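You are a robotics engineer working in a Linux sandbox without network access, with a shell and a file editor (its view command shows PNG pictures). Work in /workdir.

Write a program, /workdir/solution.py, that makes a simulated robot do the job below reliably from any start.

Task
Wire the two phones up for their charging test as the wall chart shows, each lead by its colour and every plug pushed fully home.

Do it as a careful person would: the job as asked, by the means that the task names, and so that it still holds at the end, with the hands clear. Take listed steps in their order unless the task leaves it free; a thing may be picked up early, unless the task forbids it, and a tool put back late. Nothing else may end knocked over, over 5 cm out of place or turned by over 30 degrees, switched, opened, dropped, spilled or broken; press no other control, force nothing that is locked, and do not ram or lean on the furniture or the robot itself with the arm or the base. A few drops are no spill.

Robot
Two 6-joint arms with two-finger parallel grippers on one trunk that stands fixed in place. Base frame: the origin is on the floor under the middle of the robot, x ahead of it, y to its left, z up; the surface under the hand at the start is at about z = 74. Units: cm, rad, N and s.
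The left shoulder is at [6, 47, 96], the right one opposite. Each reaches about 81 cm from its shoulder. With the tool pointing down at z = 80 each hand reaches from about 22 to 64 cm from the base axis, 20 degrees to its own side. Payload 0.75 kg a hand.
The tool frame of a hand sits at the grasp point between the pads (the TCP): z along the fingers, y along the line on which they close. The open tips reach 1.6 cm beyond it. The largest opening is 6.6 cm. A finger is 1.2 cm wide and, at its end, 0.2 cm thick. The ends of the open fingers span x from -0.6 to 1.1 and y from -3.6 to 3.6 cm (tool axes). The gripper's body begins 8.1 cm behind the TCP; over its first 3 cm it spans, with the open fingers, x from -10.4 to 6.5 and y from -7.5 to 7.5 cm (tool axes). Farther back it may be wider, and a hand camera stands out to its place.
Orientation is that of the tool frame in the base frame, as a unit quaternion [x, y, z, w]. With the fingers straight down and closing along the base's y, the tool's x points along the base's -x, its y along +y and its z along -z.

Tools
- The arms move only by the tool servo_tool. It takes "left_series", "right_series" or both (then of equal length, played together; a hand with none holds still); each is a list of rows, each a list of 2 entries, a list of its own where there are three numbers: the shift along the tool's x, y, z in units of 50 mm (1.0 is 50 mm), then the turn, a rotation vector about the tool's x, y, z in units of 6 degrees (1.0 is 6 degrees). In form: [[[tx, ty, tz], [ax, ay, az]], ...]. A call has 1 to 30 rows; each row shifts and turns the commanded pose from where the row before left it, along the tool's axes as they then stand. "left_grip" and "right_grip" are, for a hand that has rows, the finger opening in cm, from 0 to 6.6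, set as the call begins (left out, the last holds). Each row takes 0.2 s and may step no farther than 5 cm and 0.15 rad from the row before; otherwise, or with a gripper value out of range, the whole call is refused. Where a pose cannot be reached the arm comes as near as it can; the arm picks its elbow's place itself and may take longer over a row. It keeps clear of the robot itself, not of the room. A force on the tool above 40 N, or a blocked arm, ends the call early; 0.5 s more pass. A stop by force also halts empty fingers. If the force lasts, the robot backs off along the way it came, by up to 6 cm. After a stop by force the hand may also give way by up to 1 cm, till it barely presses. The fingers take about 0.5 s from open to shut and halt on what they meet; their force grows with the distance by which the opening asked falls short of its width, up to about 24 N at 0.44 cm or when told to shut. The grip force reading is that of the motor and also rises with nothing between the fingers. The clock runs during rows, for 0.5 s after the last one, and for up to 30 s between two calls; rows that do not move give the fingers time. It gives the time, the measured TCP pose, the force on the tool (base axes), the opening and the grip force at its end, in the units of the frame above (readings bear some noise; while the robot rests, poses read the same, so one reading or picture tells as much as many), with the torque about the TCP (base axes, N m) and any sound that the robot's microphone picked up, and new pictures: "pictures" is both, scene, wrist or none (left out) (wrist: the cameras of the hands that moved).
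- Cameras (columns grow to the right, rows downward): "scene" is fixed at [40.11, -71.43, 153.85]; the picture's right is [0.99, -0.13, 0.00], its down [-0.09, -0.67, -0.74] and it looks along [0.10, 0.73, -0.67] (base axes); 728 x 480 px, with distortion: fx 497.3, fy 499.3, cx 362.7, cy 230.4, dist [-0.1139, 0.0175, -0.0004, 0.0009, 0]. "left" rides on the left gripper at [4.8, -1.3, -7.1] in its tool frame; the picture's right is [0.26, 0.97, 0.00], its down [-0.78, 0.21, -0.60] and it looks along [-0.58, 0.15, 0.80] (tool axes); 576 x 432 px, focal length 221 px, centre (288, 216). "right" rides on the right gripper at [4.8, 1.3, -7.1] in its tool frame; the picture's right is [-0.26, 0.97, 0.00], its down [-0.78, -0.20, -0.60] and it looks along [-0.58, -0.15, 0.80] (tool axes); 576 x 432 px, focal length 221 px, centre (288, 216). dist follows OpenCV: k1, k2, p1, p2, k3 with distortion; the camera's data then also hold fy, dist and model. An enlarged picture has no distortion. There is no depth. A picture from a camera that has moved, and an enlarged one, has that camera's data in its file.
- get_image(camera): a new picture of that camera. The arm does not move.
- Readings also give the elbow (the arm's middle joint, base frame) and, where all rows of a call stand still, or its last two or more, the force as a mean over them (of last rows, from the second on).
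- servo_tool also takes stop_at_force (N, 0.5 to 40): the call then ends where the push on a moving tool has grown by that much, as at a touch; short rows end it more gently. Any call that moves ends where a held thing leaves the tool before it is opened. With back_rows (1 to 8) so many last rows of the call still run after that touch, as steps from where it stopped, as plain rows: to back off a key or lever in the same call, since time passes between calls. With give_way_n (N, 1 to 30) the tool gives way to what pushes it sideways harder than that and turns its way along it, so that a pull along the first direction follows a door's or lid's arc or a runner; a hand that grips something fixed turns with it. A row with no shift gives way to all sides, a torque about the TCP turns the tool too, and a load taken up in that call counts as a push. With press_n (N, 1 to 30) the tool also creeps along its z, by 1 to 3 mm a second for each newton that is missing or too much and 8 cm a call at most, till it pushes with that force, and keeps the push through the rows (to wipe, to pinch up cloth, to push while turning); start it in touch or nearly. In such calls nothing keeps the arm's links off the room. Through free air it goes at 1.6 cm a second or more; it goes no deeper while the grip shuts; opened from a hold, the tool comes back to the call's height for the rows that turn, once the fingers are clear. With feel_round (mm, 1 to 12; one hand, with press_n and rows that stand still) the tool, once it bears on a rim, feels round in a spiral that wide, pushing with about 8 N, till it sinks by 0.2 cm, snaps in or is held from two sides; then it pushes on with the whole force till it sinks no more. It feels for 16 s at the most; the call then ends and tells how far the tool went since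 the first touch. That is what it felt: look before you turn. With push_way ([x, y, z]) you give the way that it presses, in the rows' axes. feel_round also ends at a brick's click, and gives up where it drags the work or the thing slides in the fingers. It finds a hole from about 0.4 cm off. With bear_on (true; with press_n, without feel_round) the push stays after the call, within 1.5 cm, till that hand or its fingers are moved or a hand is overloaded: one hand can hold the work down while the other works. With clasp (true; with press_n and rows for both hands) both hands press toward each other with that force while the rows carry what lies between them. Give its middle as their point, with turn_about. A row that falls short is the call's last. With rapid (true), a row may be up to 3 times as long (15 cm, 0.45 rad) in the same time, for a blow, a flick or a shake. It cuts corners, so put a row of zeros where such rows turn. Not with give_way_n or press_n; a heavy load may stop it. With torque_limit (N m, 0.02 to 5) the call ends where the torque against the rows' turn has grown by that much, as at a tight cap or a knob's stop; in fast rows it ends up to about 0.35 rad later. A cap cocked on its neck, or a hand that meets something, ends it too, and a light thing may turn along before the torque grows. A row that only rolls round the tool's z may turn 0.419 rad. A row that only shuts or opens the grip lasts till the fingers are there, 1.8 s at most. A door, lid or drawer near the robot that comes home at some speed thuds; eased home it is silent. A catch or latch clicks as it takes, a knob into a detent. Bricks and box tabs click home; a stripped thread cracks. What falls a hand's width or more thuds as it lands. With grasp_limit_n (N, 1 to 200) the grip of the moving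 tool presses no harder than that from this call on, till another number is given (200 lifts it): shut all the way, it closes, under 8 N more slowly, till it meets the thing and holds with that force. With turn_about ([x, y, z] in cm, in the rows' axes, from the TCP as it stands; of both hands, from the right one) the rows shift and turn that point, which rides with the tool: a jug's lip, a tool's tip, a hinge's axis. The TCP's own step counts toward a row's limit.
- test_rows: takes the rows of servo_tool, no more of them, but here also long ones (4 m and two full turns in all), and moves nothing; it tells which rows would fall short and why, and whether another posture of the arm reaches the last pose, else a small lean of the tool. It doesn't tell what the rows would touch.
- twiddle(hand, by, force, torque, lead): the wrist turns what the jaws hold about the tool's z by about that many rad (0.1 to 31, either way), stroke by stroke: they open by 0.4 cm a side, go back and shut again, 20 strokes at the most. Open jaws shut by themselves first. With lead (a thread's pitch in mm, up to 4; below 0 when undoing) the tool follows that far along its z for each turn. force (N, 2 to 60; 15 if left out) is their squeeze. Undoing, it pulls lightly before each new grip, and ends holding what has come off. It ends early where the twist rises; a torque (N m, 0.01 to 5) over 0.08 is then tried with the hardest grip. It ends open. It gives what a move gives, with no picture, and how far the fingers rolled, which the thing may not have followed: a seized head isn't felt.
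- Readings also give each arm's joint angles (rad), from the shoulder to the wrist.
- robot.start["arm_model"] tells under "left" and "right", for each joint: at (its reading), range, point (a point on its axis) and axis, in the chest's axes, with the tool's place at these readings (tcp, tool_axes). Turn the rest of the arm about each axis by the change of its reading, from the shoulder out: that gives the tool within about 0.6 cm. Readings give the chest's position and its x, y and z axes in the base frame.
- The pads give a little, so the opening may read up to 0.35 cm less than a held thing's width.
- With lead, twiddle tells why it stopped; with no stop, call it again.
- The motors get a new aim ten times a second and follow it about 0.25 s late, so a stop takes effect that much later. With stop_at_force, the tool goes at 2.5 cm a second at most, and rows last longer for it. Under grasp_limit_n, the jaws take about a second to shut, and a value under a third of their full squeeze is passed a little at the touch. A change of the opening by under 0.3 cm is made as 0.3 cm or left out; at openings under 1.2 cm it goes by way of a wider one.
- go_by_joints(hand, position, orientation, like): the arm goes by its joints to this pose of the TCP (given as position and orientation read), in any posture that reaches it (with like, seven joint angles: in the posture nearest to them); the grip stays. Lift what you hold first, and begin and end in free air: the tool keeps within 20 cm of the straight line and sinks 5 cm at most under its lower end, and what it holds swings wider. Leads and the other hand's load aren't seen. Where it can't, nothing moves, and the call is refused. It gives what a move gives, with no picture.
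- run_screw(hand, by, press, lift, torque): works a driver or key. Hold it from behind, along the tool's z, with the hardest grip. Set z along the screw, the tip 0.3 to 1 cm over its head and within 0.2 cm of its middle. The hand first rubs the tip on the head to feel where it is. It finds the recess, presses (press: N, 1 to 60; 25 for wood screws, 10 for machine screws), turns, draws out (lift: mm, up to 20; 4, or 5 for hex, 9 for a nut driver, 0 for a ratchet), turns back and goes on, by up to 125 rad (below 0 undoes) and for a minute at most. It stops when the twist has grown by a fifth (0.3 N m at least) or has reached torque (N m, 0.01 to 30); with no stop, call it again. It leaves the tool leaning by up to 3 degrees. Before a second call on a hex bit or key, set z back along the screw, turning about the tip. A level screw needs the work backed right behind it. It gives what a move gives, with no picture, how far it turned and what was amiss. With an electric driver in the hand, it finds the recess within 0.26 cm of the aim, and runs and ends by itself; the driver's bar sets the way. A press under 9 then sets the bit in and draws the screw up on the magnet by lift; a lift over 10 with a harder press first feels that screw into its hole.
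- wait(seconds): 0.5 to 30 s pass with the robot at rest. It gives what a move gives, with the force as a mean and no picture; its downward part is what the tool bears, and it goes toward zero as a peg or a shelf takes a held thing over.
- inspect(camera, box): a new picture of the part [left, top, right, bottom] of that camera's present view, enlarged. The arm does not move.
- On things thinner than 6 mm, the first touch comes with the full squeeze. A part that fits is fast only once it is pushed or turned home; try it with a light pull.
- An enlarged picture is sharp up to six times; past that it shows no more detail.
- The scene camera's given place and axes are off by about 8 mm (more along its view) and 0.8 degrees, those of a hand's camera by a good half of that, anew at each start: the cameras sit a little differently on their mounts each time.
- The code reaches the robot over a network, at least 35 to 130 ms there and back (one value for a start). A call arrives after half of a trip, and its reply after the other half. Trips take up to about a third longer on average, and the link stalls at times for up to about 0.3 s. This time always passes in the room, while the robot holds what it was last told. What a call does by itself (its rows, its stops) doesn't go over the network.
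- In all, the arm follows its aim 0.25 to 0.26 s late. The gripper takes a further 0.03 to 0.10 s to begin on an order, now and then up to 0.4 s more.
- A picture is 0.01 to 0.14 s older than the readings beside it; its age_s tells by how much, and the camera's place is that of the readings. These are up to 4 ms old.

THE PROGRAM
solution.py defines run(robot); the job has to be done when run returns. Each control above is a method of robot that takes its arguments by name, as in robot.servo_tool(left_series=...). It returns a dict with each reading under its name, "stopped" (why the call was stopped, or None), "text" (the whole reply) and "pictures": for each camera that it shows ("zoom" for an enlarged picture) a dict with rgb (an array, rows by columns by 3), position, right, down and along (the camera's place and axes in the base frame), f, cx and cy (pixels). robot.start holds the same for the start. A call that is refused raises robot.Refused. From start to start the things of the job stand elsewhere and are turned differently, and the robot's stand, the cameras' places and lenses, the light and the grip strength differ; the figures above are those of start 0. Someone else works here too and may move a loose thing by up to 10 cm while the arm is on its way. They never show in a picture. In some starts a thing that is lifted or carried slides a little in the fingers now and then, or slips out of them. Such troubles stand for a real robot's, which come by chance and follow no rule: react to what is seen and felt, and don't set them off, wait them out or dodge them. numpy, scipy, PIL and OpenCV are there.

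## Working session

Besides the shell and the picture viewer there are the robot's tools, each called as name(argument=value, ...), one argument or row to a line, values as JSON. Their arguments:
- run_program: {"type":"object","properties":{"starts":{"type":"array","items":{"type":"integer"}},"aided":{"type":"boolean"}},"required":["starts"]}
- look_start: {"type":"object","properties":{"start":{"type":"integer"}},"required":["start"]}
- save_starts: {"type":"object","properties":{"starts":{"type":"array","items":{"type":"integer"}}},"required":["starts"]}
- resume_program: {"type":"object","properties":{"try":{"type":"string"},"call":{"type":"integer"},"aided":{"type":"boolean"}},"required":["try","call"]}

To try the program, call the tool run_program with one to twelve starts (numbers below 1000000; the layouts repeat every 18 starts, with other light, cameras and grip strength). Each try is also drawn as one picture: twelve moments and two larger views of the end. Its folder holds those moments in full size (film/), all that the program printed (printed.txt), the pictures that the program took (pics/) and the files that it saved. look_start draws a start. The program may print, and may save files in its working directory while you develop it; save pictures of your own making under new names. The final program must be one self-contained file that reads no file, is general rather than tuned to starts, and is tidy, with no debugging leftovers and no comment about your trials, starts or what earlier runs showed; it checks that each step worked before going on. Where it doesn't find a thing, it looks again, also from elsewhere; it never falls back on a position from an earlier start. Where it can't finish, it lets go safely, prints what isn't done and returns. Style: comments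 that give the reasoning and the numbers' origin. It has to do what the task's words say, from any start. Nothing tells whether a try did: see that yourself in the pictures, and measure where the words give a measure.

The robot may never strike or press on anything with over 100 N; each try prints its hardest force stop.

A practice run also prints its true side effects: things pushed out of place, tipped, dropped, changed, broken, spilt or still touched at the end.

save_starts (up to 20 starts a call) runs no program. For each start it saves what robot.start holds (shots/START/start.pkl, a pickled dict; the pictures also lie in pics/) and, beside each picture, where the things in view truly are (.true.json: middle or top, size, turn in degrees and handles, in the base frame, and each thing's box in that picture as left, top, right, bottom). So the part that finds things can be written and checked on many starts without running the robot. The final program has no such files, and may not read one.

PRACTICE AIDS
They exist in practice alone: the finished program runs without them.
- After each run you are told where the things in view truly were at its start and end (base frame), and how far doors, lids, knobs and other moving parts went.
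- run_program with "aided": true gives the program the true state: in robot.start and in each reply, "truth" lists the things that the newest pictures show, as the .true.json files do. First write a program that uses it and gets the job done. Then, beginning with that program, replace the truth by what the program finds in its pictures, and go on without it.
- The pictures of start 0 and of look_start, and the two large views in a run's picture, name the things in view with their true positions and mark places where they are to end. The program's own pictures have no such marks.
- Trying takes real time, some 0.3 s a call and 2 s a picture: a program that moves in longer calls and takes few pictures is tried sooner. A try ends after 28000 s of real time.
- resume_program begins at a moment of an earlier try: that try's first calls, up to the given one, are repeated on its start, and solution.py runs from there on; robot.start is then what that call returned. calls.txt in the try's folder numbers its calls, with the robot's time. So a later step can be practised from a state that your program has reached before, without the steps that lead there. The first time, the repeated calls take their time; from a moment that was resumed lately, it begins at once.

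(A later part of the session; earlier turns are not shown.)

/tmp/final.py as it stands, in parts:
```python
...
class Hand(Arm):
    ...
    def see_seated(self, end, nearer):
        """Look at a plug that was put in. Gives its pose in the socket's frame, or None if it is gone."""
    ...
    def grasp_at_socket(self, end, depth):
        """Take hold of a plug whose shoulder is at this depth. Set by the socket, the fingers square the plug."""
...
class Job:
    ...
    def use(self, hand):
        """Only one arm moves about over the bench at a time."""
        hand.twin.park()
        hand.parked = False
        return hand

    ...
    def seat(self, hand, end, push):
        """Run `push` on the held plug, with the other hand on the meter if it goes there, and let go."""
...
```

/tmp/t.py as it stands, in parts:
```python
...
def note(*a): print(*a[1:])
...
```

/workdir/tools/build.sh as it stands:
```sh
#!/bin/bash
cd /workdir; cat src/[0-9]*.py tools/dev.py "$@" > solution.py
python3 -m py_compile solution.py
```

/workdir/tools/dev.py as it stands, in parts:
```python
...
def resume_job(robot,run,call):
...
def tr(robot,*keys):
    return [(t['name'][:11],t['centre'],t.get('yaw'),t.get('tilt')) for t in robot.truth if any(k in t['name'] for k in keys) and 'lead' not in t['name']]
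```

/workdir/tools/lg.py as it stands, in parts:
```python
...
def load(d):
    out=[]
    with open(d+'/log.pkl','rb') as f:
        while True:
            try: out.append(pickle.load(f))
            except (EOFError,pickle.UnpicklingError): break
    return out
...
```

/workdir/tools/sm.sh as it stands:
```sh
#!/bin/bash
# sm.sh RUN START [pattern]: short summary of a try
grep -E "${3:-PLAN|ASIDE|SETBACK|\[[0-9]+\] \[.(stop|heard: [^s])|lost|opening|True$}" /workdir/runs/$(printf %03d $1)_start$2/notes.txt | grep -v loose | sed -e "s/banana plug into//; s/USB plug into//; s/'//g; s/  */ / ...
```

```bash
cd /workdir && bash tools/sm.sh 36 39 '.' | awk '$1>=360 && $1<=392' | cut -c1-190; echo; bash tools/sm.sh 36 46 '.' | awk '$1>=105 && $1<=146' | cut -c1-190; echo;  bash tools/sm.sh 36 34 'SEATED|push|snap' | tail -22 | cut -c1-190
```

```text
360 L plug [43.14 22.48 74.57] [ 1.8 -1. -23.5] off [ 0.09 -0.07 0.02] 0.87 84
360 L take [ 0.4 -0.06 2.61] [ 0.39 -0.05 2.63] [-0.1 -0.5 0.2] [ 1.09 -0.19 2.01]
362 L plug [43.52 22.01 74.68] [ 1.7 -2.8 -26.4] off [ 0.38 -0.47 0.12] 0.87 80
362 L take [-1.08 0.22 0.27] [-1.05 0.31 0.16] [0.3 3. 2.8] [-10.82 8.24 19.38]
364 L plug [43.48 21.87 74.66] [ 2.6 -2.5 -28.9] off [-0.05 -0.14 -0.02] 0.89 83
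364 L take [-0.05 0.2 0.24] [-0.06 0.29 0.26] [ 0.2 -0.5 2.5] [-8.6 6.79 12.7 ]
369 L held change [-0.21 0.01 0.18] [ 0.1 -3.6 0.1] 1.0 50 0.99
371 L tip [-5.53 0.27 6.83] [ 0. -0.1 0. ] (1.0, 25)
374 R hold touch [0.36 0.43 0.37] [ 0.23 -0.02 1.67] 4.87
377 R hold [0.37 0.39 0.36] [ 0.44 -0.37 21.3 ]
385 L SETBACK black meter MINUS the plug has slid too far in the fingers
388 - spot supply [52.09 30.18 74.21] [ 0.3 -0.7 8. ] 0.99 117
388 - spot meter [53.79 9.72 73.91] [-0.1 -0.2 2.6] 0.94 137
391 - spot holder [ 50.82 -15.05 74.26] [0.2 1.1 4.4] 0.91 198

114 R OPTIONS [(white, meter, 0)]
114 R PLAN white wide meter OUT A 0.32 right 76 0 0.61
116 R plug [ 46.3 -32.1 74.61] [ 0.1 0.3 22.2] off [-0.1 0.16 0.13] 1.0 99
118 R plug [ 46.3 -32.06 74.7 ] [-0. -0.3 22.2] off [0. 0.04 0.08] 0.9 87
118 R take [0.37 0.02 2.66] [0.37 0.01 2.67] [ 0. -0.1 -0.3] [1.06 0.14 1.98]
120 R plug [ 46.3 -32.07 74.71] [-0.4 -0.7 22.2] off [-0. -0.01 0.01] 0.91 85
120 R take [-0.73 -0.06 0. ] [-0.72 -0.07 -0.03] [ 0.2 1.2 -0.2] [-10.03 -4.75 14.42]
122 R plug [ 46.29 -32.07 74.68] [-0.1 0.1 22.2] off [-0. 0. -0.02] 1.0 94
122 R take [0.01 0.05 0.02] [0.01 0.05 0.04] [ 0.3 -0.7 0.1] [-7.57 -3.5 10.58]
127 R held change [-0.15 0.03 0.14] [-3.1 -1.8 1.5] 0.96 76 1.6
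129 R tip [-5.71 -0.32 6.96] [-0.2 -0.3 0.6] (1.0, 43)
132 L hold touch [ 0.08 -0.2 0.31] [-3.42 3.83 3.95] 3.8
135 L hold [-0.01 -0.17 0.28] [-0.52 -0.08 20.04]
143 L SETBACK white wide meter OUT A the plug has slid too far in the fingers
146 - spot meter [ 53.13 -10.64 73.81] [-0.2 -0.1 -0.8] 0.93 182
146 - spot holder [ 56.77 -34.12 73.59] [ -1.2 4.8 -11.4] 0.86 169

530 R push 13 [ 0.47 0.04 -0.07] [-11.04 2.27 1.7 ] slid 0.03
 [531] [heard: snap]
531 R push 14 [ 0.47 0.04 -0.07] [-10.55 0.97 0.49] True
539 R SEATED blue small holder blue phone [-0.22 0.04 0.01] [-0.6 -1.8 -2.6] 0.94 61 (0.97, 56)
543 R SEATED blue small holder blue phone [-0.23 0.04 0.01] [-0.8 -1.1 -2.6] 1.0 68 (0.93, 51)
 [552] [heard: snap]
552 R push 7 [0.39 0.11 0.02] [-4.97 0.58 0.59] True
560 R SEATED white small holder white phone [-0.02 -0.01 0.02] [ 0.4 -0. 0.3] 1.0 58 (0.91, 59)
564 R SEATED white wide meter OUT A [-0.07 0.05 0.08] [ 0.5 -2.4 0.5] 1.0 88 (1.0, 110)
569 L SEATED blue wide meter OUT B [-0.01 0.03 0.04] [-0.5 -2.7 0.7] 1.0 87 (0.99, 78)
573 L SEATED red meter PLUS [-0. 0.01 -0.01] [-1.1 -0.7 0.3] 0.97 64 (0.99, 145)
577 L SEATED black meter MINUS [-0.02 0.04 -0.01] [ 2.5 -0.2 1.1] 0.93 57 (0.97, 115)
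581 L SEATED red supply PLUS [ 0.06 -0. -0. ] [-0. -0.1 -0.1] 0.93 53 (1.0, 98)
585 L SEATED black supply MINUS [ 0.07 0.01 -0.03] [-0.8 -0. 0.7] 0.94 63 (0.99, 96)
589 L SEATED blue wide meter OUT B [0.03 0.04 0.02] [-0.6 -3. 0.8] 1.0 88 (0.99, 76)
593 L SEATED red meter PLUS [-0.01 0.02 -0.01] [ 1.1 -0.6 0.4] 1.0 60 (0.99, 144)
597 L SEATED black meter MINUS [-0.02 0.03 -0.01] [ 1.3 -0.2 0.9] 0.97 58 (0.98, 114)
601 L SEATED red supply PLUS [ 0.07 -0.01 -0.01] [-0.4 0. -0.2] 0.89 50 (0.99, 95)
605 L SEATED black supply MINUS [ 0.05 0.03 -0.01] [ 3.5 -0. 1.2] 0.95 55 (0.99, 93)
610 R SEATED blue small holder blue phone [-0.01 -0.01 0.01] [ 0.7 -1.6 -0.4] 1.0 60 (0.97, 57)
614 R SEATED white small holder white phone [-0.02 -0.02 0.01] [-1. 0.1 0.1] 0.95 59 (0.91, 58)
618 R SEATED white wide meter OUT A [-0.09 0.05 0.09] [-0.2 -2.3 0.3] 1.0 88 (1.0, 115)
```

View /workdir/runs/036_start34/film.png

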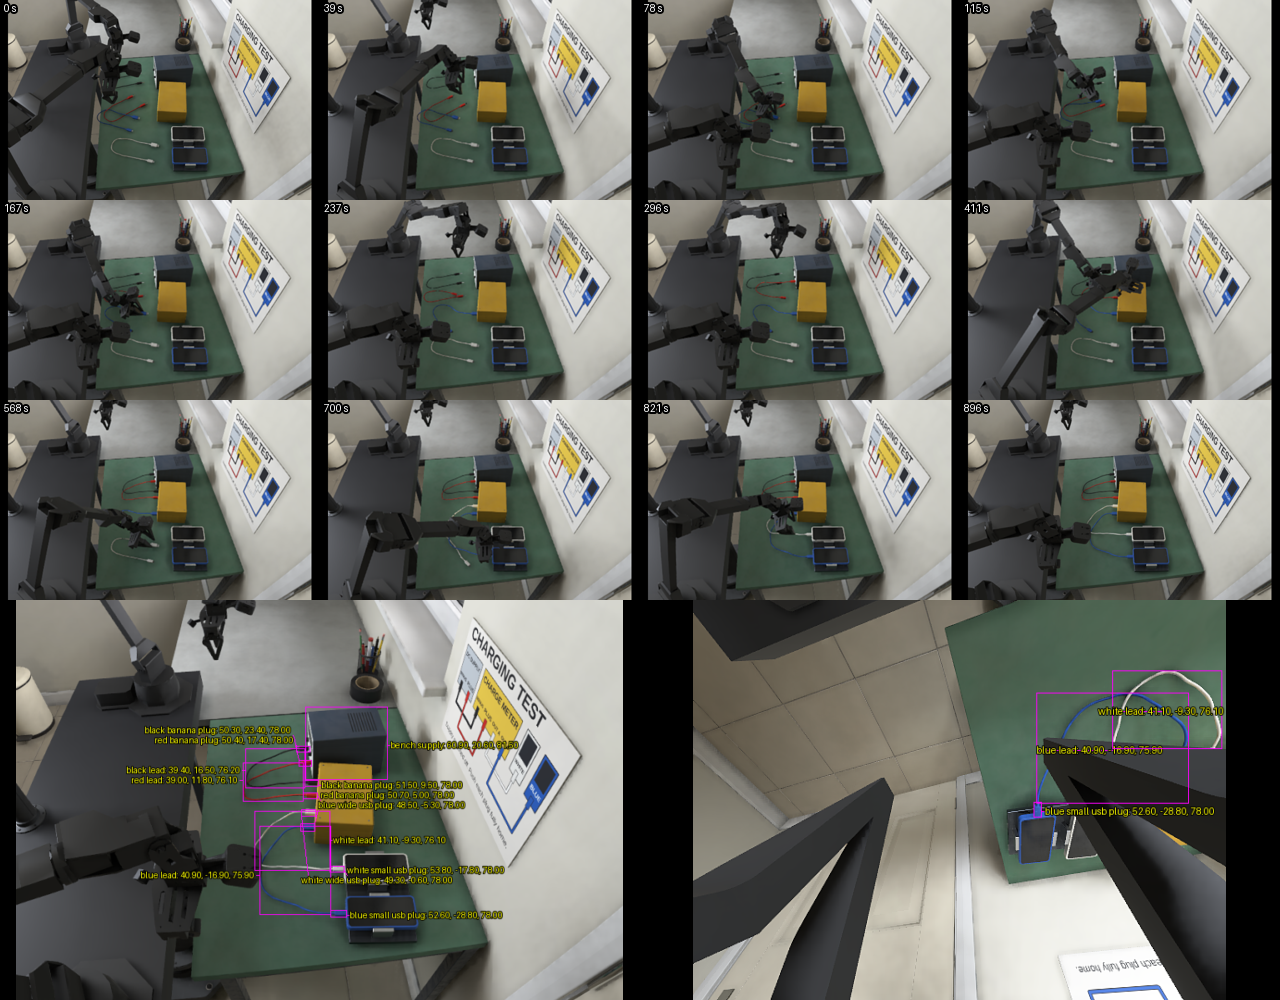

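```bash
cd /workdir && cat tools/dev.py; cat tools/tw.py; cat tools/sm.sh; ls runs | wc -l; du -sh runs; df -h . | tail -1
```

```text
# ---- dev only ----
import pickle, sys
np.set_printoptions(precision=2, suppress=True, linewidth=170)
class Log:
    def __init__(self,robot):
        global ROBOT; ROBOT=self
        self.r=robot; self.start=robot.start; self.Refused=robot.Refused
        self.f=open('log.pkl','wb'); self.n=0; self.truth={}
        self._put('start',{},robot.start)
    def _put(self,name,kw,rep):
        d={k:v for k,v in rep.items() if k!='pictures'}
        if rep.get('truth'): self.truth=rep['truth']
        d['pictures']={c:{a:(b if a!='rgb' else cv2.imencode('.png',b)[1]) for a,b in p.items()} for c,p in (rep.get('pictures') or {}).items()}
        for p in (rep.get('pictures') or {}).values(): p['call']=self.n
        pickle.dump((self.n,name,kw,d),self.f); self.f.flush()
    def __getattr__(self,name):
        def call(**kw):
            dump_state(self.n)
            rep=getattr(self.r,name)(**kw); self.n+=1; self._put(name,kw,rep)
            odd=[l for l in rep.get('text','').split('\n') if l and not l.startswith(('left_','right_','chest','clock','left joints','right joints')) and 'times; it has' not in l and name=='servo_tool']
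            odd=[l[:110] for l in odd if not l.startswith('stops so far')]
            if odd and LOGF: print(f'   [{self.n}]',odd,file=LOGF,flush=True)
            return rep
        return call
_vinit=View.__init__
def _vi(self,picture,*a):
    _vinit(self,picture,*a); self.call=picture.get('call',-1)
View.__init__=_vi
def draw(view,outline,where,im=None):
    im=view.rgb.astype('u1').copy() if im is None else im
    if not len(outline.points): return im
    px,nr=normals_in(view,carry(where,outline.points),outline.tangents@where[:3,:3].T)
    ok=view.inside(px)
    if not ok.any(): return im
    off,found=find_edges(view,px[ok],nr[ok],outline.weights[ok],2.5)
    for u,o,f in zip(px[ok],off,found):
        cv2.circle(im,(int(u[0]*16),int(u[1]*16)),18,(0,255,255) if f and abs(o)<1.2 else (255,0,255),-1,cv2.LINE_AA,4)
    return im
_fit=fit_outline
DRAWN={}
def fit_outline(view,outline_of,*a,**k):
    f=_fit(view,outline_of,*a,**k); f.dbg=([view],outline_of); return f
def keep(f,tag=''):
    views,outline_of=f.dbg
    for v in views:
        im=DRAWN[v.call]=draw(v,outline_of(v,f.pose),f.pose,DRAWN.get(v.call)); 
        import os; os.makedirs('dbg',exist_ok=True); cv2.imwrite(f'dbg/{v.call:04d}.jpg',im[...,::-1],[1,92])
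def six(T):
    t=twist(T); return f'{t[:3]} {np.degrees(t[3:]).round(1)}'
def resumed(robot,run):
    """dev: make a resumed robot.start look like a full start"""
    import glob
    first=pickle.load(open(glob.glob(f'/workdir/runs/{run:03d}_*')[0]+'/log.pkl','rb'))[3]
    for p in first['pictures'].values(): p['rgb']=cv2.imdecode(p['rgb'],1)
    now=dict(robot.start); robot=Log(robot); robot.start=first
    arms={h:Arm(robot,h) for h in('left','right')}
    for h,a in arms.items(): a.calibrate(first['pictures'][h]); a.read(now); a.aim=a.tool
    return robot,arms
LOGF=None; ROBOT=None
def note(arm,*a):
    global LOGF
    LOGF=LOGF or open('notes.txt','w')
    print(ROBOT.n if ROBOT else 0,arm.side[0].upper() if arm else '-',*[round(x,2) if isinstance(x,float) else x for x in a],file=LOGF,flush=True)
def finish(robot):
    robot.get_image(camera='scene')

JOB=None; STATEF=None
_jinit=Job.__init__
def _ji(self,robot):
    global JOB
    _jinit(self,robot); JOB=self
Job.__init__=_ji
def dump_state(n,path='states.pkl'):
    global STATEF
    if JOB is None: return
    STATEF=STATEF or open(path,'wb')
    pickle.dump((n,[dict({k:v for k,v in h.__dict__.items() if k not in('robot','chain','reply','twin','devices')},offsets=h.chain.offsets) for h in JOB.hands],
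        [(e.home,e.roll,e.hand and e.hand.side,e.pitch,e.moves,e.snagged) for e in JOB.ends],[(d.pose,d.sure) for d in JOB.devices]),STATEF); STATEF.flush()
def set_state(job,st):
    hs,es,ds=st
    for h,s in zip(job.hands,hs): h.__dict__.update(s); h.chain.offsets=s['offsets']
    for e,o in zip(job.ends,es): e.home,e.roll,side,e.pitch,e.moves,e.snagged=o; e.hand=side and job.hands[side=='right']
    for d,o in zip(job.devices,ds): d.pose,d.sure=o
    job.calibrated=True
def note_sightings(job,sightings):
    pickle.dump([(h.side,d.name,*r) for h,d,*r in sightings],open('sightings.pkl','wb'))
def resume_job(robot,run,call):
    import glob
    d=glob.glob(f'/workdir/runs/{run}')[0]
    first=pickle.load(open(d+'/log.pkl','rb'))[3]
    for p in first['pictures'].values(): p['rgb']=cv2.imdecode(p['rgb'],1)
    now=dict(robot.start); robot=Log(robot); robot.start=first
    job=Job(robot); f=open(d+'/states.pkl','rb')
    while True:
        n,*st=pickle.load(f)
        if n==call: break
    set_state(job,st)
    for h in job.hands: h.read(now)
    return robot,job
def tr(robot,*keys):
    return [(t['name'][:11],t['centre'],t.get('yaw'),t.get('tilt')) for t in robot.truth if any(k in t['name'] for k in keys) and 'lead' not in t['name']]
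"""tw.py RUN.START key thr [from to]: print the truth of things whose name holds key, whenever it changes"""
import sys,glob; sys.path.insert(0,'/workdir/tools'); from lg import load, rundir
import numpy as np
L=load(rundir(sys.argv[1])); key=sys.argv[2]; last={}; thr=float(sys.argv[3]) if len(sys.argv)>3 else .15
lo,hi=(int(sys.argv[4]),int(sys.argv[5])) if len(sys.argv)>5 else (0,1e9)
out=[]
for n,name,kw,d in L:
    for t in d.get('truth') or []:
        if key in t['name'] and 'lead' not in t['name']:
            v=np.r_[t['centre'],(t.get('yaw') or 0)/10,(t.get('tilt') or 0)/10]
            olds=last.setdefault(t['name'],[])
            ds=[np.abs(v-o).max() for o in olds]
            if ds and min(ds)<=thr: continue
            if len(olds)<(2 if 'banana' in t['name'] else 1): olds.append(v); k=len(olds)-1
            else:
                others=[np.r_[u['centre']] for u in d['truth'] if u['name']==t['name'] and u is not t]
                k=int(np.argmin([np.linalg.norm((v-o)[:3])+(min(np.linalg.norm(others[0]-p[:3]) for p in olds if p is not o) if others and len(olds)>1 else 0) for o in olds])); olds[k]=v
            if lo<=n<=hi: print(n,t['name'][:10],k,*t['centre'],'h',round(((t.get('yaw') or 0)+90+180)%360-180),'t',t.get('tilt'))
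#!/bin/bash
# sm.sh RUN START [pattern]: short summary of a try
grep -E "${3:-PLAN|ASIDE|SETBACK|\[[0-9]+\] \[.(stop|heard: [^s])|lost|opening|True$}" /workdir/runs/$(printf %03d $1)_start$2/notes.txt | grep -v loose | sed -e "s/banana plug into//; s/USB plug into//; s/'//g; s/  */ /g" | cut -c1-130
108
13G	runs
/dev/vda        252G   15G   67G  19% /
```

```bash
cd /workdir && cat src/40_arm.py; sed -n 262,284p src/50_hand.py
```

```text
# ---------------------------------------------------------------------------
# The arms.
# ---------------------------------------------------------------------------

JOINTS = [0, 1, 3, 4, 5, 6]  # the third of the seven readings belongs to no joint
FULL_OPEN = 6.6
STILL = [[0.0, 0.0, 0.0], [0.0, 0.0, 0.0]]
# N m per rad: force readings against the joints' lag, with the tool held fast.
STIFFNESS = np.array([77.0, 210.0, 160.0, 50.0, 95.0, 12.0])
# Friction leaves a joint 5 to 15 mrad behind its command. A run-up of three
# times that is sure to take up the lag from one side.
RUN_UP = np.array([0.02, 0.045, 0.045, 0.02, 0.025, 0.025])


def camera_pose(picture):
    axes = np.column_stack([picture["right"], picture["down"], picture["along"]])
    return pose(picture["position"], Rotation.from_matrix(axes).as_matrix())


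class Chain:
    """An arm's kinematics, from robot.start["arm_model"]."""

    def __init__(self, start, side):
        model = start["arm_model"][side]
        chest = pose(start["chest position"], np.transpose(start["chest axes"]))
        self.at = np.array(model["at"])[JOINTS]
        self.limits = np.array(model["range"])[JOINTS]
        self.points = carry(chest, model["point"])[JOINTS]
        self.axes = unit(np.array(model["axis"])[JOINTS] @ chest[:3, :3].T)
        self.tool = chest @ pose(model["tcp"], Rotation.from_matrix(np.transpose(model["tool_axes"])).as_matrix())
        self.offsets = np.zeros(6)  # how far each joint is truly turned beyond its reading

    def forward(self, angles):
        """The tool's pose at these joint readings, and how it shifts and turns (base axes) with each joint."""
        turns = Rotation.from_rotvec(self.axes * (angles + self.offsets - self.at)[:, None]).as_matrix()
        moved, points, axes = np.eye(4), [], []
        for point, axis, matrix in zip(self.points, self.axes, turns):
            points.append(carry(moved, point))
            axes.append(moved[:3, :3] @ axis)
            moved = moved @ pose(point - matrix @ point, matrix)
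        tool = moved @ self.tool
        return tool, np.vstack([np.cross(axes, tool[:3, 3] - np.array(points)).T, np.transpose(axes)])

    def slant(self, angles):
        """The tool's true pose in the frame that the robot tells for it, which knows nothing of the offsets."""
        return inverse(self.forward(angles - self.offsets)[0]) @ self.forward(angles)[0]

    def solve(self, target, angles):
        """Joint angles near `angles` that give the target, or None."""
        scale = np.array([1, 1, 1, 20, 20, 20.0])  # a radian counts like the hand's length
        for _ in range(40):
            tool, rates = self.forward(angles)
            miss = difference(tool, target) * scale
            if np.abs(miss).max() < 0.005:
                return angles
            rates = rates * scale[:, None]
            step = np.linalg.solve(rates.T @ rates + 0.02 * np.eye(6), rates.T @ miss)
            angles = angles + step * min(1.0, 0.3 / np.abs(step).max())
        return None

    def posture(self, target, near):
        """Joint angles for the target with the wrist bent as at the start, or None.

        The same pose can be had with the forearm spun half round and the
        wrist bent the other way. Keeping to one of the two, the wrist never
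        has to pass through straight, where the arm cannot follow.
        """
        angles = self.solve(target, near)
        if angles is None:
            return None
        if angles[4] < 0:
            angles = angles * (1, 1, 1, 1, -1, 1) + (0, 0, 0, np.pi, 0, np.pi)
        return self.solve(target, (angles + np.pi) % (2 * np.pi) - np.pi)

    def ease(self, angles):
        """1 well off the joints' limits, the stretched elbow and the straight wrist; 0 or less at them."""
        if angles is None:
            return 0.0
        room = np.minimum(angles - self.limits[:, 0], self.limits[:, 1] - angles).min()
        return min(1.0, (room - 0.05) / 0.25, (angles[2] - 0.3) / 0.5, (angles[4] - 0.1) / 0.3)

    def glide(self, start, end, step):
        """Poses between two postures: the TCP goes straight, and the wrist's joints turn evenly."""
        first, last = (self.forward(angles)[0][:3, 3] for angles in (start, end))
        count = int(np.ceil(max(np.linalg.norm(last - first) / step, np.abs(end - start).max() / 0.16)))
        freedom = np.array([1, 1, 1, 0.02, 0.02, 0])
        poses = []
        for share in np.arange(1, count) / max(count, 1):
            angles = start + share * (end - start)
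            for _ in range(3):
                tool, rates = self.forward(angles)
                rates = rates[:3] * freedom
                miss = first + share * (last - first) - tool[:3, 3]
                angles = angles + freedom * (rates.T @ np.linalg.solve(rates @ rates.T + np.eye(3), miss))
            poses.append(self.forward(angles)[0])
        return poses


def difference(start, end):
    """Shift and turn from one pose to another, in base axes."""
    return np.r_[end[:3, 3] - start[:3, 3], Rotation.from_matrix(end[:3, :3] @ start[:3, :3].T).as_rotvec()]


def displaced(start, six):
    return pose(start[:3, 3] + six[:3], Rotation.from_rotvec(six[3:]).as_matrix() @ start[:3, :3])


def route(start, targets, step, angle=0.14):
    """Poses on the straight ways from target to target, at most `step` cm and `angle` rad apart."""
    poses = [start]
    for target in targets:
        last, way = poses[-1], difference(poses[-1], target)
        count = int(np.ceil(max(np.linalg.norm(way[:3]) / step, np.linalg.norm(way[3:]) / angle, 1)))
        poses += [displaced(last, way * (k + 1) / count) for k in range(count)]
    return poses[1:]


class Arm:
    """One arm with its camera.

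    `tool` is the measured pose and `aim` the commanded one, both set right for
    the joints' offsets. `told` and `sent` are the same as the robot has them.
    """

    def __init__(self, robot, side):
        self.robot, self.side = robot, side
        self.chain = Chain(robot.start, side)
        self.read(robot.start)
        self.assume(self.tool)
        self.told_mount = inverse(self.told) @ camera_pose(robot.start["pictures"][side])
        self.mount = self.told_mount
        self.twin = None  # the other arm
        self.sounds = []

    def read(self, reply):
        side = self.side
        self.angles = np.array(reply[side + "_joint angles"])[JOINTS]
        self.told = pose(reply[side + "_position"], Rotation.from_quat(reply[side + "_orientation"]).as_matrix())
        self.tool = self.told @ self.chain.slant(self.angles)
        self.load = np.r_[reply.get(side + "_mean force", reply[side + "_wrist_force"]), reply[side + "_torque"]]
        self.opening = reply[side + "_grip_width"]

    def assume(self, aim):
        """Take this pose, close to the tool's, to be the commanded one."""
        self.aim, self.sent = aim, aim @ inverse(self.chain.slant(self.angles))

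    def set_offsets(self, offsets):
        self.chain.offsets = offsets
        slant = self.chain.slant(self.angles)
        self.tool, self.aim = self.told @ slant, self.sent @ slant

    def as_told(self, poses):
        """A run of true poses as they have to be commanded."""
        angles = self.angles
        for target in poses:
            solved = self.chain.solve(target, angles)
            angles = angles if solved is None else solved
            yield target @ inverse(self.chain.slant(angles))

    def play(self, poses, grip=None, rest=0):
        """Command these poses, and then `rest` rows that stand still. True if it ran to its end."""
        rows, last = [], self.sent
        for target in route(last, self.as_told(poses), 4.8, 0.148):
            step = twist(inverse(last) @ target)
            rows.append([(step[:3] / 5.0).tolist(), (np.degrees(step[3:]) / 6.0).tolist()])
            last = target
        rows += [STILL] * rest
        options = {} if grip is None else {self.side + "_grip": float(grip)}
        for first in range(0, len(rows), 30):
            try:
                reply = self.robot.servo_tool(**{self.side + "_series": rows[first:first + 30]}, **options)
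            except self.robot.Refused as refusal:
                raise Setback(f"a move was refused ({refusal})") from refusal
            self.read(reply)
            self.twin.read(reply)
            self.sounds += [text for text in reply["text"].splitlines() if text.startswith("heard")]
            if reply["stopped"] or "out of reach" in reply["text"]:
                # A stop makes both arms forget their aims.
                for arm in (self, self.twin) if reply["stopped"] else (self,):
                    arm.assume(arm.tool)
                return False
        self.aim, self.sent = [self.aim, *poses][-1], last
        # In free air the tool stays within 2 cm of its aim. If not, the reckoning of the aim has slipped.
        if np.linalg.norm(self.load[:3]) < 7 and np.linalg.norm(difference(self.tool, self.aim)[:3]) > 2.0:
            pulling = self.sprung(self.tool, -self.load)
            if np.linalg.norm(difference(pulling, self.aim)[:3]) > 2.0:
                note(self, "RESYNC", difference(pulling, self.aim)[:3])  #dev
                self.assume(pulling)
        return True

    def move(self, *targets, step=1.5, **options):
        """Short straight moves, `step` cm a row."""
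        return self.play(route(self.aim, targets, step), **options)

    def travel(self, *targets, step=3.5, **options):
        """Long moves through free air, in which the hand may turn a lot."""
        poses, angles = [], self.chain.solve(self.aim, self.angles)
        for target in targets:
            goal = self.chain.posture(target, self.angles if angles is None else angles)
            if angles is None or goal is None:
                poses += route((poses or [self.aim])[-1], [target], step)
            else:
                poses += self.chain.glide(angles, goal, step) + [target]
            angles = goal
        return self.play(poses, **options)

    def joints_for(self, target):
        angles = self.chain.solve(target, self.angles)
        if angles is None:
            raise Setback("the place is out of reach")
        return angles

    def arrive(self, aim, way, distance):
        """Come to `aim` along the direction `way`, from `distance` cm before it.

        Each joint comes briskly and always from the same side. Its lag is then
        the same each time, to a millimetre at the tool, and so an error that
        was seen after one arrival can be taken off the next aim. Joints that
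        the way itself hardly turns get a run-up, which is over by halfway.
        """
        angles = self.joints_for(aim)
        travel = np.linalg.solve(self.chain.forward(angles)[1], np.r_[way * distance, 0, 0, 0])
        extra = np.sign(travel + 0.002) * np.maximum(RUN_UP - 0.6 * np.abs(travel), 0)
        poses = [self.chain.forward(angles - travel * left - extra * run_up)[0]
                 for left, run_up in ((1, 1), (1, 1), (0.8, 0.5), (0.6, 0.1), (0.4, 0), (0.2, 0))]
        return self.move(*poses, aim, step=2.5, rest=3)

    def sprung(self, aim, wrench):
        """The aim at which the soft joints press with `wrench` (N, N m) more than at `aim`.

        A plain step ahead would press mostly along the arm, not along the step.
        """
        angles = self.chain.solve(aim, self.angles)
        if angles is None:
            raise Setback("the place is out of reach")
        torques = self.chain.forward(self.angles)[1].T @ (wrench * (0.01, 0.01, 0.01, 1, 1, 1))
        return self.chain.forward(angles + torques / STIFFNESS)[0]

    def wrench(self, point, force):
        """A force at a point, as force and torque about the TCP."""
        return np.r_[force, np.cross(point - self.tool[:3, 3], force) / 100.0]

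    def relax(self):
        """Stop pressing, so that the hand does not spring when it comes free."""
        for _ in range(3):
            if np.linalg.norm(self.load[:3]) > 5:
                self.move(self.sprung(self.aim, self.load), rest=2)

    def view_of(self, picture):
        told = camera_pose(picture) @ inverse(self.told_mount)
        return View(picture, told @ self.chain.slant(self.angles), self.mount, self.opening)

    def look(self):
        return self.view_of(self.robot.get_image(camera=self.side)["pictures"][self.side])

    def look_at(self, points, margin=0.0):
        """An enlarged picture that holds these points, and `margin` cm round them."""
        whole = self.robot.start["pictures"][self.side]
        view = View(whole, self.tool, self.mount, self.opening)
        points = np.reshape(points, (-1, 3))
        pixels = view.pixels(points)
        border = margin * view.f / np.linalg.norm(points - view.eye, axis=1).min()
        zoom = np.clip(np.min(view.size / (np.ptp(pixels, axis=0) + 2 * border + 1)), 1.0, 6.0)
        if zoom < 1.1:
            return self.look()
        half = np.ceil(view.size[0] / zoom / 8) * np.array([4, 3])
        middle = np.round(np.clip((pixels.min(0) + pixels.max(0)) / 2, half, view.size - half))
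        box = [int(value) for value in np.r_[middle - half, middle + half]]
        return self.view_of(self.robot.inspect(camera=self.side, box=box)["pictures"]["zoom"])

    def find_mount(self, picture):
        """Find where the camera truly sits, from the fingers in its picture."""
        view = View(picture, np.eye(4), self.told_mount, self.opening)
        outline = finger_outline(self.opening)
        # The mount is off by some millimetres: try shifts of up to 1.3 cm, then fit.
        steps = np.arange(-1.3, 1.31, 0.1)
        shifts = np.stack(np.meshgrid(steps, steps, steps[::2]), -1).reshape(-1, 1, 3)
        pixels, normals = normals_in(view, outline.points + shifts, outline.tangents)
        level = np.log(cv2.GaussianBlur(view.rgb.mean(2), (0, 0), 1.5) + 10)
        contrast = sample(level, pixels + 2.5 * normals) - sample(level, pixels - 2.5 * normals)
        best = pose(shifts[np.clip(contrast, -0.5, 0.5).sum(1).argmax(), 0])
        fit = fit_outline(view, lambda *_: outline, best, spread(0.5, 0.35), 0.25)
        self.mount = inverse(fit.pose) @ self.told_mount


                raise Setback("something is in the fingers' way")
            if attempt and abs(ahead) < 0.33 and abs(aside) < 0.7 and (abs(above) < leeway or down and above < 0.55):
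                break
            goal = shift(z=above + 0.15 if down else 0) @ plug @ grip
            aim = displaced(self.aim, difference(self.tool, goal))
        # The pads will centre the plug and turn it square to them.
        self.held = inverse(grip) @ untwist(twist(grip @ inverse(self.tool) @ plug) * (1, 0, 1, 0, 1, 0))
        if self.load[2] > 9:
            # Fingers that press hard on the mat stick to it as they shut.
            self.move(self.sprung(self.aim, self.load * (1 - 6 / self.load[2])), rest=1)
        if not self.play([], grip=0, rest=5):
            self.play([], grip=0, rest=5)
        # A cord that is caught as well, if only in the plug's rounded corner, adds 0.05 cm or more.
        excess = self.opening + PAD_GIVE - width
        end.snagged = excess > 0.045
        if end.snagged or excess < -0.2:
            note(self, "opening", self.opening)  #dev
            self.let_go(end)
            raise Setback("a cord is caught in the fingers" if end.snagged else "the fingers have missed the plug")
        return plug

    def come_over(self, end, plug, grip):
        """Bring the open fingers over this grip on the plug that was seen at `plug`. Gives its pose anew, or None."""
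```

```bash
cd /workdir && cat > tools/jumps.py <<'EOF'
"""jumps.py RUN...: things whose truth jumps while no hand is shut; big changes of the held plug"""
import sys,glob,pickle,numpy as np
for run in sys.argv[1:]:
  for d in sorted(glob.glob('runs/%03d_*'%int(run))):
    f=open(d+'/log.pkl','rb'); last={}; shut=-1; near={}
    out=[]
    while True:
        try: n,name,kw,r=pickle.load(f)
        except Exception: break
        for s in('left','right'):
            if s+'_grip_width' in r and r[s+'_position'][2]<83: shut=n
        for t in r.get('truth') or []:
            if 'plug' in t['name']: continue
            c=np.array(t['centre'])
            if t['name'] in last:
                m,o=last[t['name']]
                if np.linalg.norm(c-o)>(1.5 if 'lead' in t['name'] else 1.0) and (shut<m-1 or 'lead' not in t['name']): out.append((m,n,t['name'],(c-o).round(1).tolist()))
            last[t['name']]=(n,c)
    print(d[5:],out,flush=True)
EOF
time python3 tools/jumps.py 32 33 34 35 36 2>&1 | cut -c1-250
```

```text
032_start10 []
032_start11 []
032_start12 []
032_start15 []
032_start16 []
032_start17 []
032_start2 []
032_start6 []
033_start0 []
033_start1 []
033_start10 []
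033_start14 []
033_start15 []
033_start2 []
033_start5 []
033_start7 []
034_start1003 []
034_start111 []
034_start112 []
034_start116 []
034_start117 []
034_start121 []
034_start133 []
034_start140 []
034_start205 []
034_start318 []
035_start0 []
035_start1 []
035_start1003 []
035_start112 []
035_start117 []
035_start14 []
035_start15 []
035_start17 []
035_start205 []
035_start318 []
035_start5 []
035_start6 []
036_start24 []
036_start31 []
036_start34 []
036_start35 []
036_start38 []
036_start39 []
036_start42 []
036_start43 []
036_start44 []
036_start46 []
036_start47 []
036_start6 []
real	0m3.529s
user	0m1.705s
sys	0m1.750s
```

```bash
cd /workdir && grep -H "held change" runs/03[2-6]_*/notes.txt | python3 -c "
import sys,re,numpy as np
for l in sys.stdin:
    v=[float(x) for x in re.findall(r'-?\d+\.?\d*',l[l.index('['):])]
    if np.abs(v[:3]).max()>0.4 or np.abs(v[3:6]).max()>9: print(l.strip()[5:].replace('/notes.txt',''))
" | cut -c1-160; grep -c . runs/036_start6/calls.txt; grep -l -i "left the tool\|leaves the tool\|slip" runs/03*/notes.txt
```

```text
032_start10:491 R held change [-0.04 -0.02 -0.25] [-1.   9.1 -0.5] 0.65 39 1.19
032_start10:496 R held change [0.04 0.04 0.32] [ 0.8 -9.2  1.1] 0.84 48 1.19
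033_start0:458 R held change [-0.01 -0.02  0.02] [  0.  -12.7  -0.3] 0.97 56 1.2
033_start7:154 L held change [ 0.08  0.24 -0.37] [-1.1  9.7 -0.6] 0.51 31 0.99
033_start7:193 L held change [-0.27 -0.13  0.53] [  1.3 -10.1  -1.8] 0.71 34 0.99
035_start1003:471 R held change [-0.13  0.09  0.4 ] [-0.1 -9.4  1.6] 0.92 46 1.2
036_start34:457 R held change [ 0.   -0.04 -0.03] [  0.1 -12.   -1.1] 0.97 56 1.18
534
runs/035_start6/notes.txt
```

```bash
cd /workdir && tail -3 runs/036_start47/calls.txt | cut -c1-200; bash tools/sm.sh 36 47 'SEATED|PLAN|ASIDE|DRAW' | cut -c1-150; cat > /tmp/exp.py <<'EOF'
def run(robot):
    robot,job=resume_job(robot,'036_start47',500)
    end=job.ends[5]; hand=job.use(end.hand)
    def watch(k):
        for _ in range(k):
            hand.see_seated(end,0); hand.see_seated(end,3); note(hand,tr(robot,'small','holder'))
            for _ in range(3): robot.wait(seconds=30)
    watch(3)
    hand.see_seated(end,0)
    hand.grasp_at_socket(end,-0.1); end.home=False; job.seat(hand,end,hand.put_back_in)
    watch(4)
EOF
bash tools/build.sh /tmp/exp.py
```

```text
505 763.2 s servo_tool
506 766.6 s servo_tool
507 766.7 s get_image
57 R PLAN blue wide meter OUT B 0.75 right 70 0 0.89
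119 L PLAN red supply PLUS 0.95 left 52 0 0.95
159 L PLAN red meter PLUS 0.88 left 52 -15 0.9
210 L PLAN black supply MINUS 0.95 left 52 0 0.95
256 R PLAN white wide meter OUT A 0.75 right 46 0 0.76
312 L PLAN black meter MINUS 0.0 None 0 0 0.91
312 L DRAW black meter MINUS [47.01 15.96 74.55] [ 0. 0. 23.] [-5.2 0. 1.21] [ 0. 146. 0.]
329 L PLAN black meter MINUS 0.85 left 46 0 0.91
380 R ASIDE white small holder white phone [ 43.76 -33.05 74.41] [ 0. 0. -59.6] [ 39. -33. 74.41] [0. 0. 1.5] 64 False
398 R PLAN blue small holder blue phone 0.82 right 46 0 0.82
436 R PLAN white small holder white phone 0.98 right 58 0 0.97
475 R SEATED blue small holder blue phone [-0.04 0.01 0.02] [-0.1 0.3 -0.4] 0.91 52 (1.0, 58)
479 R SEATED white small holder white phone [-0.07 -0.01 0.03] [0.9 1. 0.1] 1.0 58 (0.9, 57)
483 R SEATED blue wide meter OUT B [0.01 0.01 0.05] [-0.3 -4.9 0.8] 0.99 93 (1.0, 71)
487 R SEATED white wide meter OUT A [-0.08 0.03 0.1 ] [-0.2 -2.8 0.3] 0.99 88 (1.0, 106)
492 L SEATED red meter PLUS [-0.02 0.02 -0.01] [ 1.1 -0.3 0.2] 0.93 54 (0.99, 143)
496 L SEATED black meter MINUS [ 0. 0.04 -0.01] [ 1.3 -0.1 0.9] 0.96 54 (0.98, 115)
500 L SEATED red supply PLUS [ 0.05 0. -0.01] [ 0.2 -0. -0.3] 0.91 52 (1.0, 99)
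504 L SEATED black supply MINUS [ 0.04 -0. -0.01] [ 0.1 -0.2 0.1] 0.88 50 (0.99, 97)
```

resume_program(
  try="036_start47",
  call=500,
  aided=true,
)

```text
start 47: the program crashed; ended at 1247 s after 173 calls; force stops 0; side effects: ct blue lead b is still touched; picture: runs/037_start47/film.png
truly, at the start (base frame, cm): red lead middle [32.4, 0.4, 74.3]; red banana plug middle [43.8, 5.5, 74.5], turned -85.0 degrees; red banana plug middle [44.5, -2.5, 74.5], turned -85.0 degrees; black lead middle [31.1, 18.5, 74.3]; black banana plug middle [42.4, 23.7, 74.5], turned -84.0 degrees; black banana plug middle [43.2, 15.7, 74.5], turned -84.0 degrees; blue lead middle [30.5, -18.1, 74.2]; blue wide usb plug middle [37.2, -8.1, 74.5], turned -53.0 degrees; blue small usb plug middle [42.0, -14.5, 74.4], turned -53.0 degrees; white lead middle [31.0, -29.6, 74.2]; white wide usb plug middle [42.4, -25.6, 74.5], turned -90.0 degrees; white small usb plug middle [42.4, -33.6, 74.4], turned -90.0 degrees; charge meter middle [57.5, -0.8, 78.8], turned -87.0 degrees; bench supply middle [60.6, 22.0, 81.5], turned -70.0 degrees
truly, at the end (base frame, cm): red lead middle [39.2, 7.8, 76.3]; red banana plug middle [51.7, 15.5, 78.0], turned -70.0 degrees; red banana plug middle [49.3, 1.7, 78.0], turned -87.0 degrees; black lead middle [38.1, 12.7, 76.0]; black banana plug middle [49.6, 21.1, 78.0], turned -70.0 degrees; black banana plug middle [49.1, 6.2, 78.0], turned -87.0 degrees; blue lead middle [39.6, -20.7, 76.1]; blue wide usb plug middle [49.7, -8.9, 78.0], turned -86.0 degrees; blue small usb plug middle [49.5, -31.4, 77.9], turned -86.0 degrees; white lead middle [40.4, -12.9, 76.0]; white wide usb plug middle [49.4, -4.1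, 78.0], turned -86.0 degrees; white small usb plug middle [52.9, -20.0, 78.0], turned -85.0 degrees; phone holder middle [62.3, -24.7, 76.3], turned -85.0 degrees; charge meter middle [57.6, -0.8, 78.8], turned -86.0 degrees; bench supply middle [60.6, 22.0, 81.5], turned -70.0 degrees
Traceback (most recent call last):
  File "solution.py", line 1599, in put_back_in
    self.push_home(end, self.see_socket(end, 0.6, follow=False), 14)
    ~~~~~~~~~~~~~~^^^^^^^^^^^^^^^^^^^^^^^^^^^^^^^^^^^^^^^^^^^^^^^^^^
  File "solution.py", line 1563, in push_home
    tip = self.see_socket(end, 0.5)
  File "solution.py", line 1298, in see_socket
    raise Miss("the plug has shifted in the fingers")
<run_path>.Miss: the plug has shifted in the fingers

During handling of the above exception, another exception occurred:

Traceback (most recent call last):
  File "solution.py", line 2276, in run
    hand.grasp_at_socket(end,-0.1); end.home=False; job.seat(hand,end,hand.put_back_in)
                                                    ~~~~~~~~^^^^^^^^^^^^^^^^^^^^^^^^^^^
  File "solution.py", line 2012, in seat
    push(end)
    ~~~~^^^^^
  File "solution.py", line 1603, in put_back_in
    self.put_in(end)
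    ~~~~~~~~~~~^^^^^
  File "solution.py", line 1592, in put_in
    raise Setback("the plug does not go in")
<run_path>.Setback: the plug does not go in
```

```bash
cd /workdir && cat runs/037_start47/notes.txt | sed -e "s/banana plug into//; s/USB plug into//; s/'//g; s/  */ /g" | cut -c1-200 | head -90
```

```text
5 R SEATED blue small holder blue phone [-0.06 0.01 0.02] [-0.3 0.6 -0.4] 0.93 53 (0.98, 57)
9 R SEATED blue small holder blue phone [-0.04 0.01 0.02] [ 0.2 0.7 -0.3] 0.95 56 (0.98, 56)
9 R [(blue small , [52.6, -30.1, 78.0], -90.0, 90), (white small, [52.4, -19.1, 78.0], -89.0, 90), (phone holde, [61.4, -24.5, 76.3], -89.0, 0)]
16 R SEATED blue small holder blue phone [-0.05 0.01 0.02] [-0.6 0.3 -0.3] 0.96 55 (1.0, 58)
20 R SEATED blue small holder blue phone [-0.05 0.01 0.03] [-0.1 0.7 -0.5] 0.93 57 (0.96, 55)
20 R [(blue small , [52.6, -30.1, 78.0], -90.0, 90), (white small, [52.4, -19.1, 78.0], -89.0, 90), (phone holde, [61.4, -24.5, 76.3], -89.0, 0)]
27 R SEATED blue small holder blue phone [-0.05 0.01 0.02] [-0.6 0.3 -0.4] 0.96 55 (1.0, 57)
31 R SEATED blue small holder blue phone [-0.05 0.01 0.02] [-0. 0.7 -0.4] 0.97 59 (0.95, 53)
31 R [(blue small , [52.6, -30.1, 78.0], -90.0, 90), (white small, [52.4, -19.1, 78.0], -89.0, 90), (phone holde, [61.4, -24.5, 76.3], -89.0, 0)]
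38 R SEATED blue small holder blue phone [-0.05 0.01 0.02] [-0.5 0.4 -0.3] 0.95 54 (1.0, 57)
41 R take [-1.62 0.49 1.56] [-1.62 0.49 1.55] [0.5 0.3 0.2] [-3. -0.74 2.43]
43 R take [-0.14 -0.11 0.01] [-0.14 -0.11 0.01] [-0.1 0.1 -0.1] [-3.13 -0.84 2.12]
46 R tip [ 0.51 -0. -0.04] [ 0.3 0.1 -0.3] (0.78, 35)
48 R held change [ 0.04 0.02 -0.05] [ 0. -0.5 -0.3] 0.45 15 1.17
48 R MISS the plug has shifted in the fingers
 [50] [heard: pop]
52 R held change [ 0.25 -0. 0.16] [-0.4 -2.6 0.1] 0.93 37 1.17
53 R tip [-2.57 1.2 0.83] [ 0. -2.9 0.6] (0.78, 36)
55 R tip [-0.91 0.17 0.23] [ 0.1 -0.4 -0.1] (0.62, 32)
57 R tip [-0.41 -0.1 0.29] [-0.2 -0.1 0. ] (0.71, 32)
59 R tip [ 0.2 0.03 -0.17] [-0.5 0.4 0.1] (0.62, 33)
59 R SWEEP 0 [ 0.47 -0.88] [ 0.2 0.03 -0.17] [-9.32 -1.1 4.1 ]
61 R tip [ 0.22 0.03 -0.26] [-1.1 0.5 0.6] (0.63, 34)
61 R push 7 [ 0.22 0.03 -0.26] [-6.17 1.46 -1.21] slid -0.01
63 R tip [ 0.22 0.02 -0.13] [-0.7 0.1 -0.3] (0.64, 34)
63 R push 10 [ 0.22 0.02 -0.13] [-12.21 -0.48 -0.58] slid 0.08
65 R tip [ 0.22 0.03 -0.12] [-0.9 0.1 -0.4] (0.65, 34)
65 R push 11.5 [ 0.22 0.03 -0.12] [-14.34 -0.42 -0.16] slid 0.1
65 R MISS the plug does not go in
70 R tip [-2.71 0.37 0.53] [1.3 0.3 0.3] (0.57, 31)
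72 R tip [-0.95 0.05 0.35] [ 0. -0. -0.2] (0.73, 33)
74 R tip [-0.47 -0.11 0.29] [-0.4 -0.2 -0.1] (0.73, 33)
76 R tip [ 0.27 -0.01 -0.12] [-0.5 0.5 0.2] (0.65, 33)
76 R SWEEP 0.1 [ 0.44 -0.9 ] [ 0.27 -0.01 -0.12] [-9.38 -2.14 4.03]
78 R tip [ 0.25 0.01 -0.25] [-0.5 0.9 -0.1] (0.64, 36)
78 R push 7 [ 0.25 0.01 -0.25] [-6.52 0.92 1.78] slid 0.01
80 R tip [ 0.24 0.02 -0.3 ] [-0.5 1.1 -0.1] (0.64, 36)
80 R push 10 [ 0.24 0.02 -0.3 ] [-9.89 0.96 1.21] slid 0.02
82 R tip [ 0.31 0.05 -0.22] [-0.8 1.1 -0.5] (0.64, 34)
82 R push 11.5 [ 0.31 0.05 -0.22] [-11.46 0.23 -1.43] slid 0.08
82 R MISS the plug does not go in
87 R tip [-2.65 0.34 0.58] [ 1. -0.1 0.3] (0.58, 30)
89 R tip [-1.06 -0.11 0.21] [-0. -0.1 0.2] (0.62, 31)
91 R tip [-0.47 -0.23 0.12] [-0.2 -0.1 0.3] (0.73, 33)
93 R tip [ 0.34 -0.06 -0.06] [-0.2 0.9 0.2] (0.75, 33)
93 R SWEEP -0.1 [ 0.41 -0.91] [ 0.34 -0.06 -0.06] [-6.94 -1.43 2.51]
95 R tip [ 0.34 -0.07 -0.13] [-0.1 0.8 0.6] (0.67, 33)
95 R push 7 [ 0.34 -0.07 -0.13] [-9.34 0.53 3.87] slid -0.01
97 R tip [ 0.37 -0.1 -0.17] [-0.4 1.1 0.6] (0.63, 33)
97 R push 10 [ 0.37 -0.1 -0.17] [-8.44 1.02 1.28] slid -0.02
99 R tip [ 0.38 -0.08 -0.2 ] [-0.2 1.1 0.7] (0.63, 33)
99 R push 11.5 [ 0.38 -0.08 -0.2 ] [-14.29 -0.23 2.88] slid -0.02
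99 R MISS the plug does not go in
104 R tip [-2.82 0.65 0.66] [ 0.3 -0.3 -0.1] (0.6, 31)
106 R tip [-0.87 0.09 0.29] [ 0.2 -0.1 0.1] (0.75, 33)
108 R tip [-0.52 -0.04 0.4 ] [ 0.3 -0.2 -0.1] (0.75, 33)
110 R tip [0.34 0.09 0.11] [-0. 0.2 0.1] (0.77, 33)
110 R SWEEP 0.19 [ 0.4 -0.92] [0.34 0.09 0.11] [-5.38 -0.15 2.47]
112 R tip [0.34 0.11 0.02] [0.1 0.7 0.4] (0.77, 33)
112 R push 7 [0.34 0.11 0.02] [-10.49 -1.14 4.56] slid 0.01
114 R tip [ 0.38 0.12 -0.06] [0.2 0.7 0.4] (0.77, 34)
114 R push 10 [ 0.38 0.12 -0.06] [-14.93 -1.46 4.32] slid 0.01
116 R tip [ 0.38 0.14 -0.11] [-0.5 0.9 1.3] (0.79, 33)
116 R push 11.5 [ 0.38 0.14 -0.11] [-8.68 0.91 0.83] slid -0.01
116 R MISS the plug does not go in
121 R tip [-2.74 0.36 0.55] [ 0.3 -0.4 -0.7] (0.58, 31)
123 R tip [-0.92 -0.16 0.21] [ 0.2 -0.1 0.4] (0.63, 32)
125 R tip [-0.42 -0.26 0.12] [-0. 0.1 0.1] (0.65, 34)
127 R tip [ 0.4 -0.31 0.01] [-0.3 0.3 0.1] (0.74, 34)
127 R SWEEP -0.19 [ 0.38 -0.92] [ 0.4 -0.31 0.01] [-5.59 -0.18 2.35]
129 R tip [ 0.38 -0.3 -0.07] [-0.4 0.7 0.6] (0.75, 33)
129 R push 7 [ 0.38 -0.3 -0.07] [-8.63 -0.25 3.62] slid 0.01
131 R tip [ 0.41 -0.25 -0.14] [-0.4 0.8 0.4] (0.65, 33)
131 R push 10 [ 0.41 -0.25 -0.14] [-12.83 -0.07 2.47] slid 0.01
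133 R tip [ 0.43 -0.25 -0.17] [-0.5 0.7 0.6] (0.66, 33)
133 R push 11.5 [ 0.43 -0.25 -0.17] [-10.55 0.18 1.14] slid 0.01
135 R tip [ 0.4 -0.24 -0.25] [-0.6 0.7 0.8] (0.65, 33)
135 R push 13 [ 0.4 -0.24 -0.25] [-13.04 0.38 2.18] slid 0.01
137 R tip [ 0.38 -0.21 -0.23] [-0.8 0.7 1.1] (0.65, 33)
137 R push 14 [ 0.38 -0.21 -0.23] [-13.86 0.15 1.58] slid 0.04
137 R MISS the plug does not go in
142 R tip [-2.64 0.32 0.71] [ 0.6 -0.3 -0.2] (0.57, 29)
144 R tip [-1.09 -0.01 0.18] [ 0.2 -0.2 0.1] (0.62, 32)
146 R tip [-0.52 -0.04 0.3 ] [-0. -0.1 0.1] (0.75, 33)
148 R tip [ 0.36 -0.07 -0.01] [-0.3 0.6 0.3] (0.75, 33)
148 R SWEEP 0.04 [ 0.39 -0.92] [ 0.36 -0.07 -0.01] [-7.88 -0.56 3.23]
150 R tip [ 0.37 -0.02 -0.06] [-0.3 0.4 0.9] (0.79, 33)
150 R push 7 [ 0.37 -0.02 -0.06] [-6.64 0.17 2.89] slid -0.01
152 R tip [ 0.37 -0.03 -0.09] [-0.5 0.5 1.2] (0.79, 33)
152 R push 10 [ 0.37 -0.03 -0.09] [-9.25 -0.01 2.13] slid -0.01
```

```bash
cd /workdir && cat tools/dv.py | head -20; python3 tools/dv.py 37.47 3 0.75 38 46 48 52 55 57 59 65 76
```

```text
import sys,glob; sys.path.insert(0,'/workdir/tools'); from mont import mont; from lg import rundir
d=rundir(sys.argv[1]); fs=[]
for a in sys.argv[4:]:
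    lo,hi=(map(int,a.split('-')) if '-' in a else (int(a),int(a)))
    fs+=[f for f in sorted(glob.glob(d+'/dbg/*.jpg')) if lo<=int(f[-8:-4])<=hi]
mont(fs,'/workdir/view/a.png',int(sys.argv[2]),float(sys.argv[3]),[f[-8:-4] for f in fs])
```

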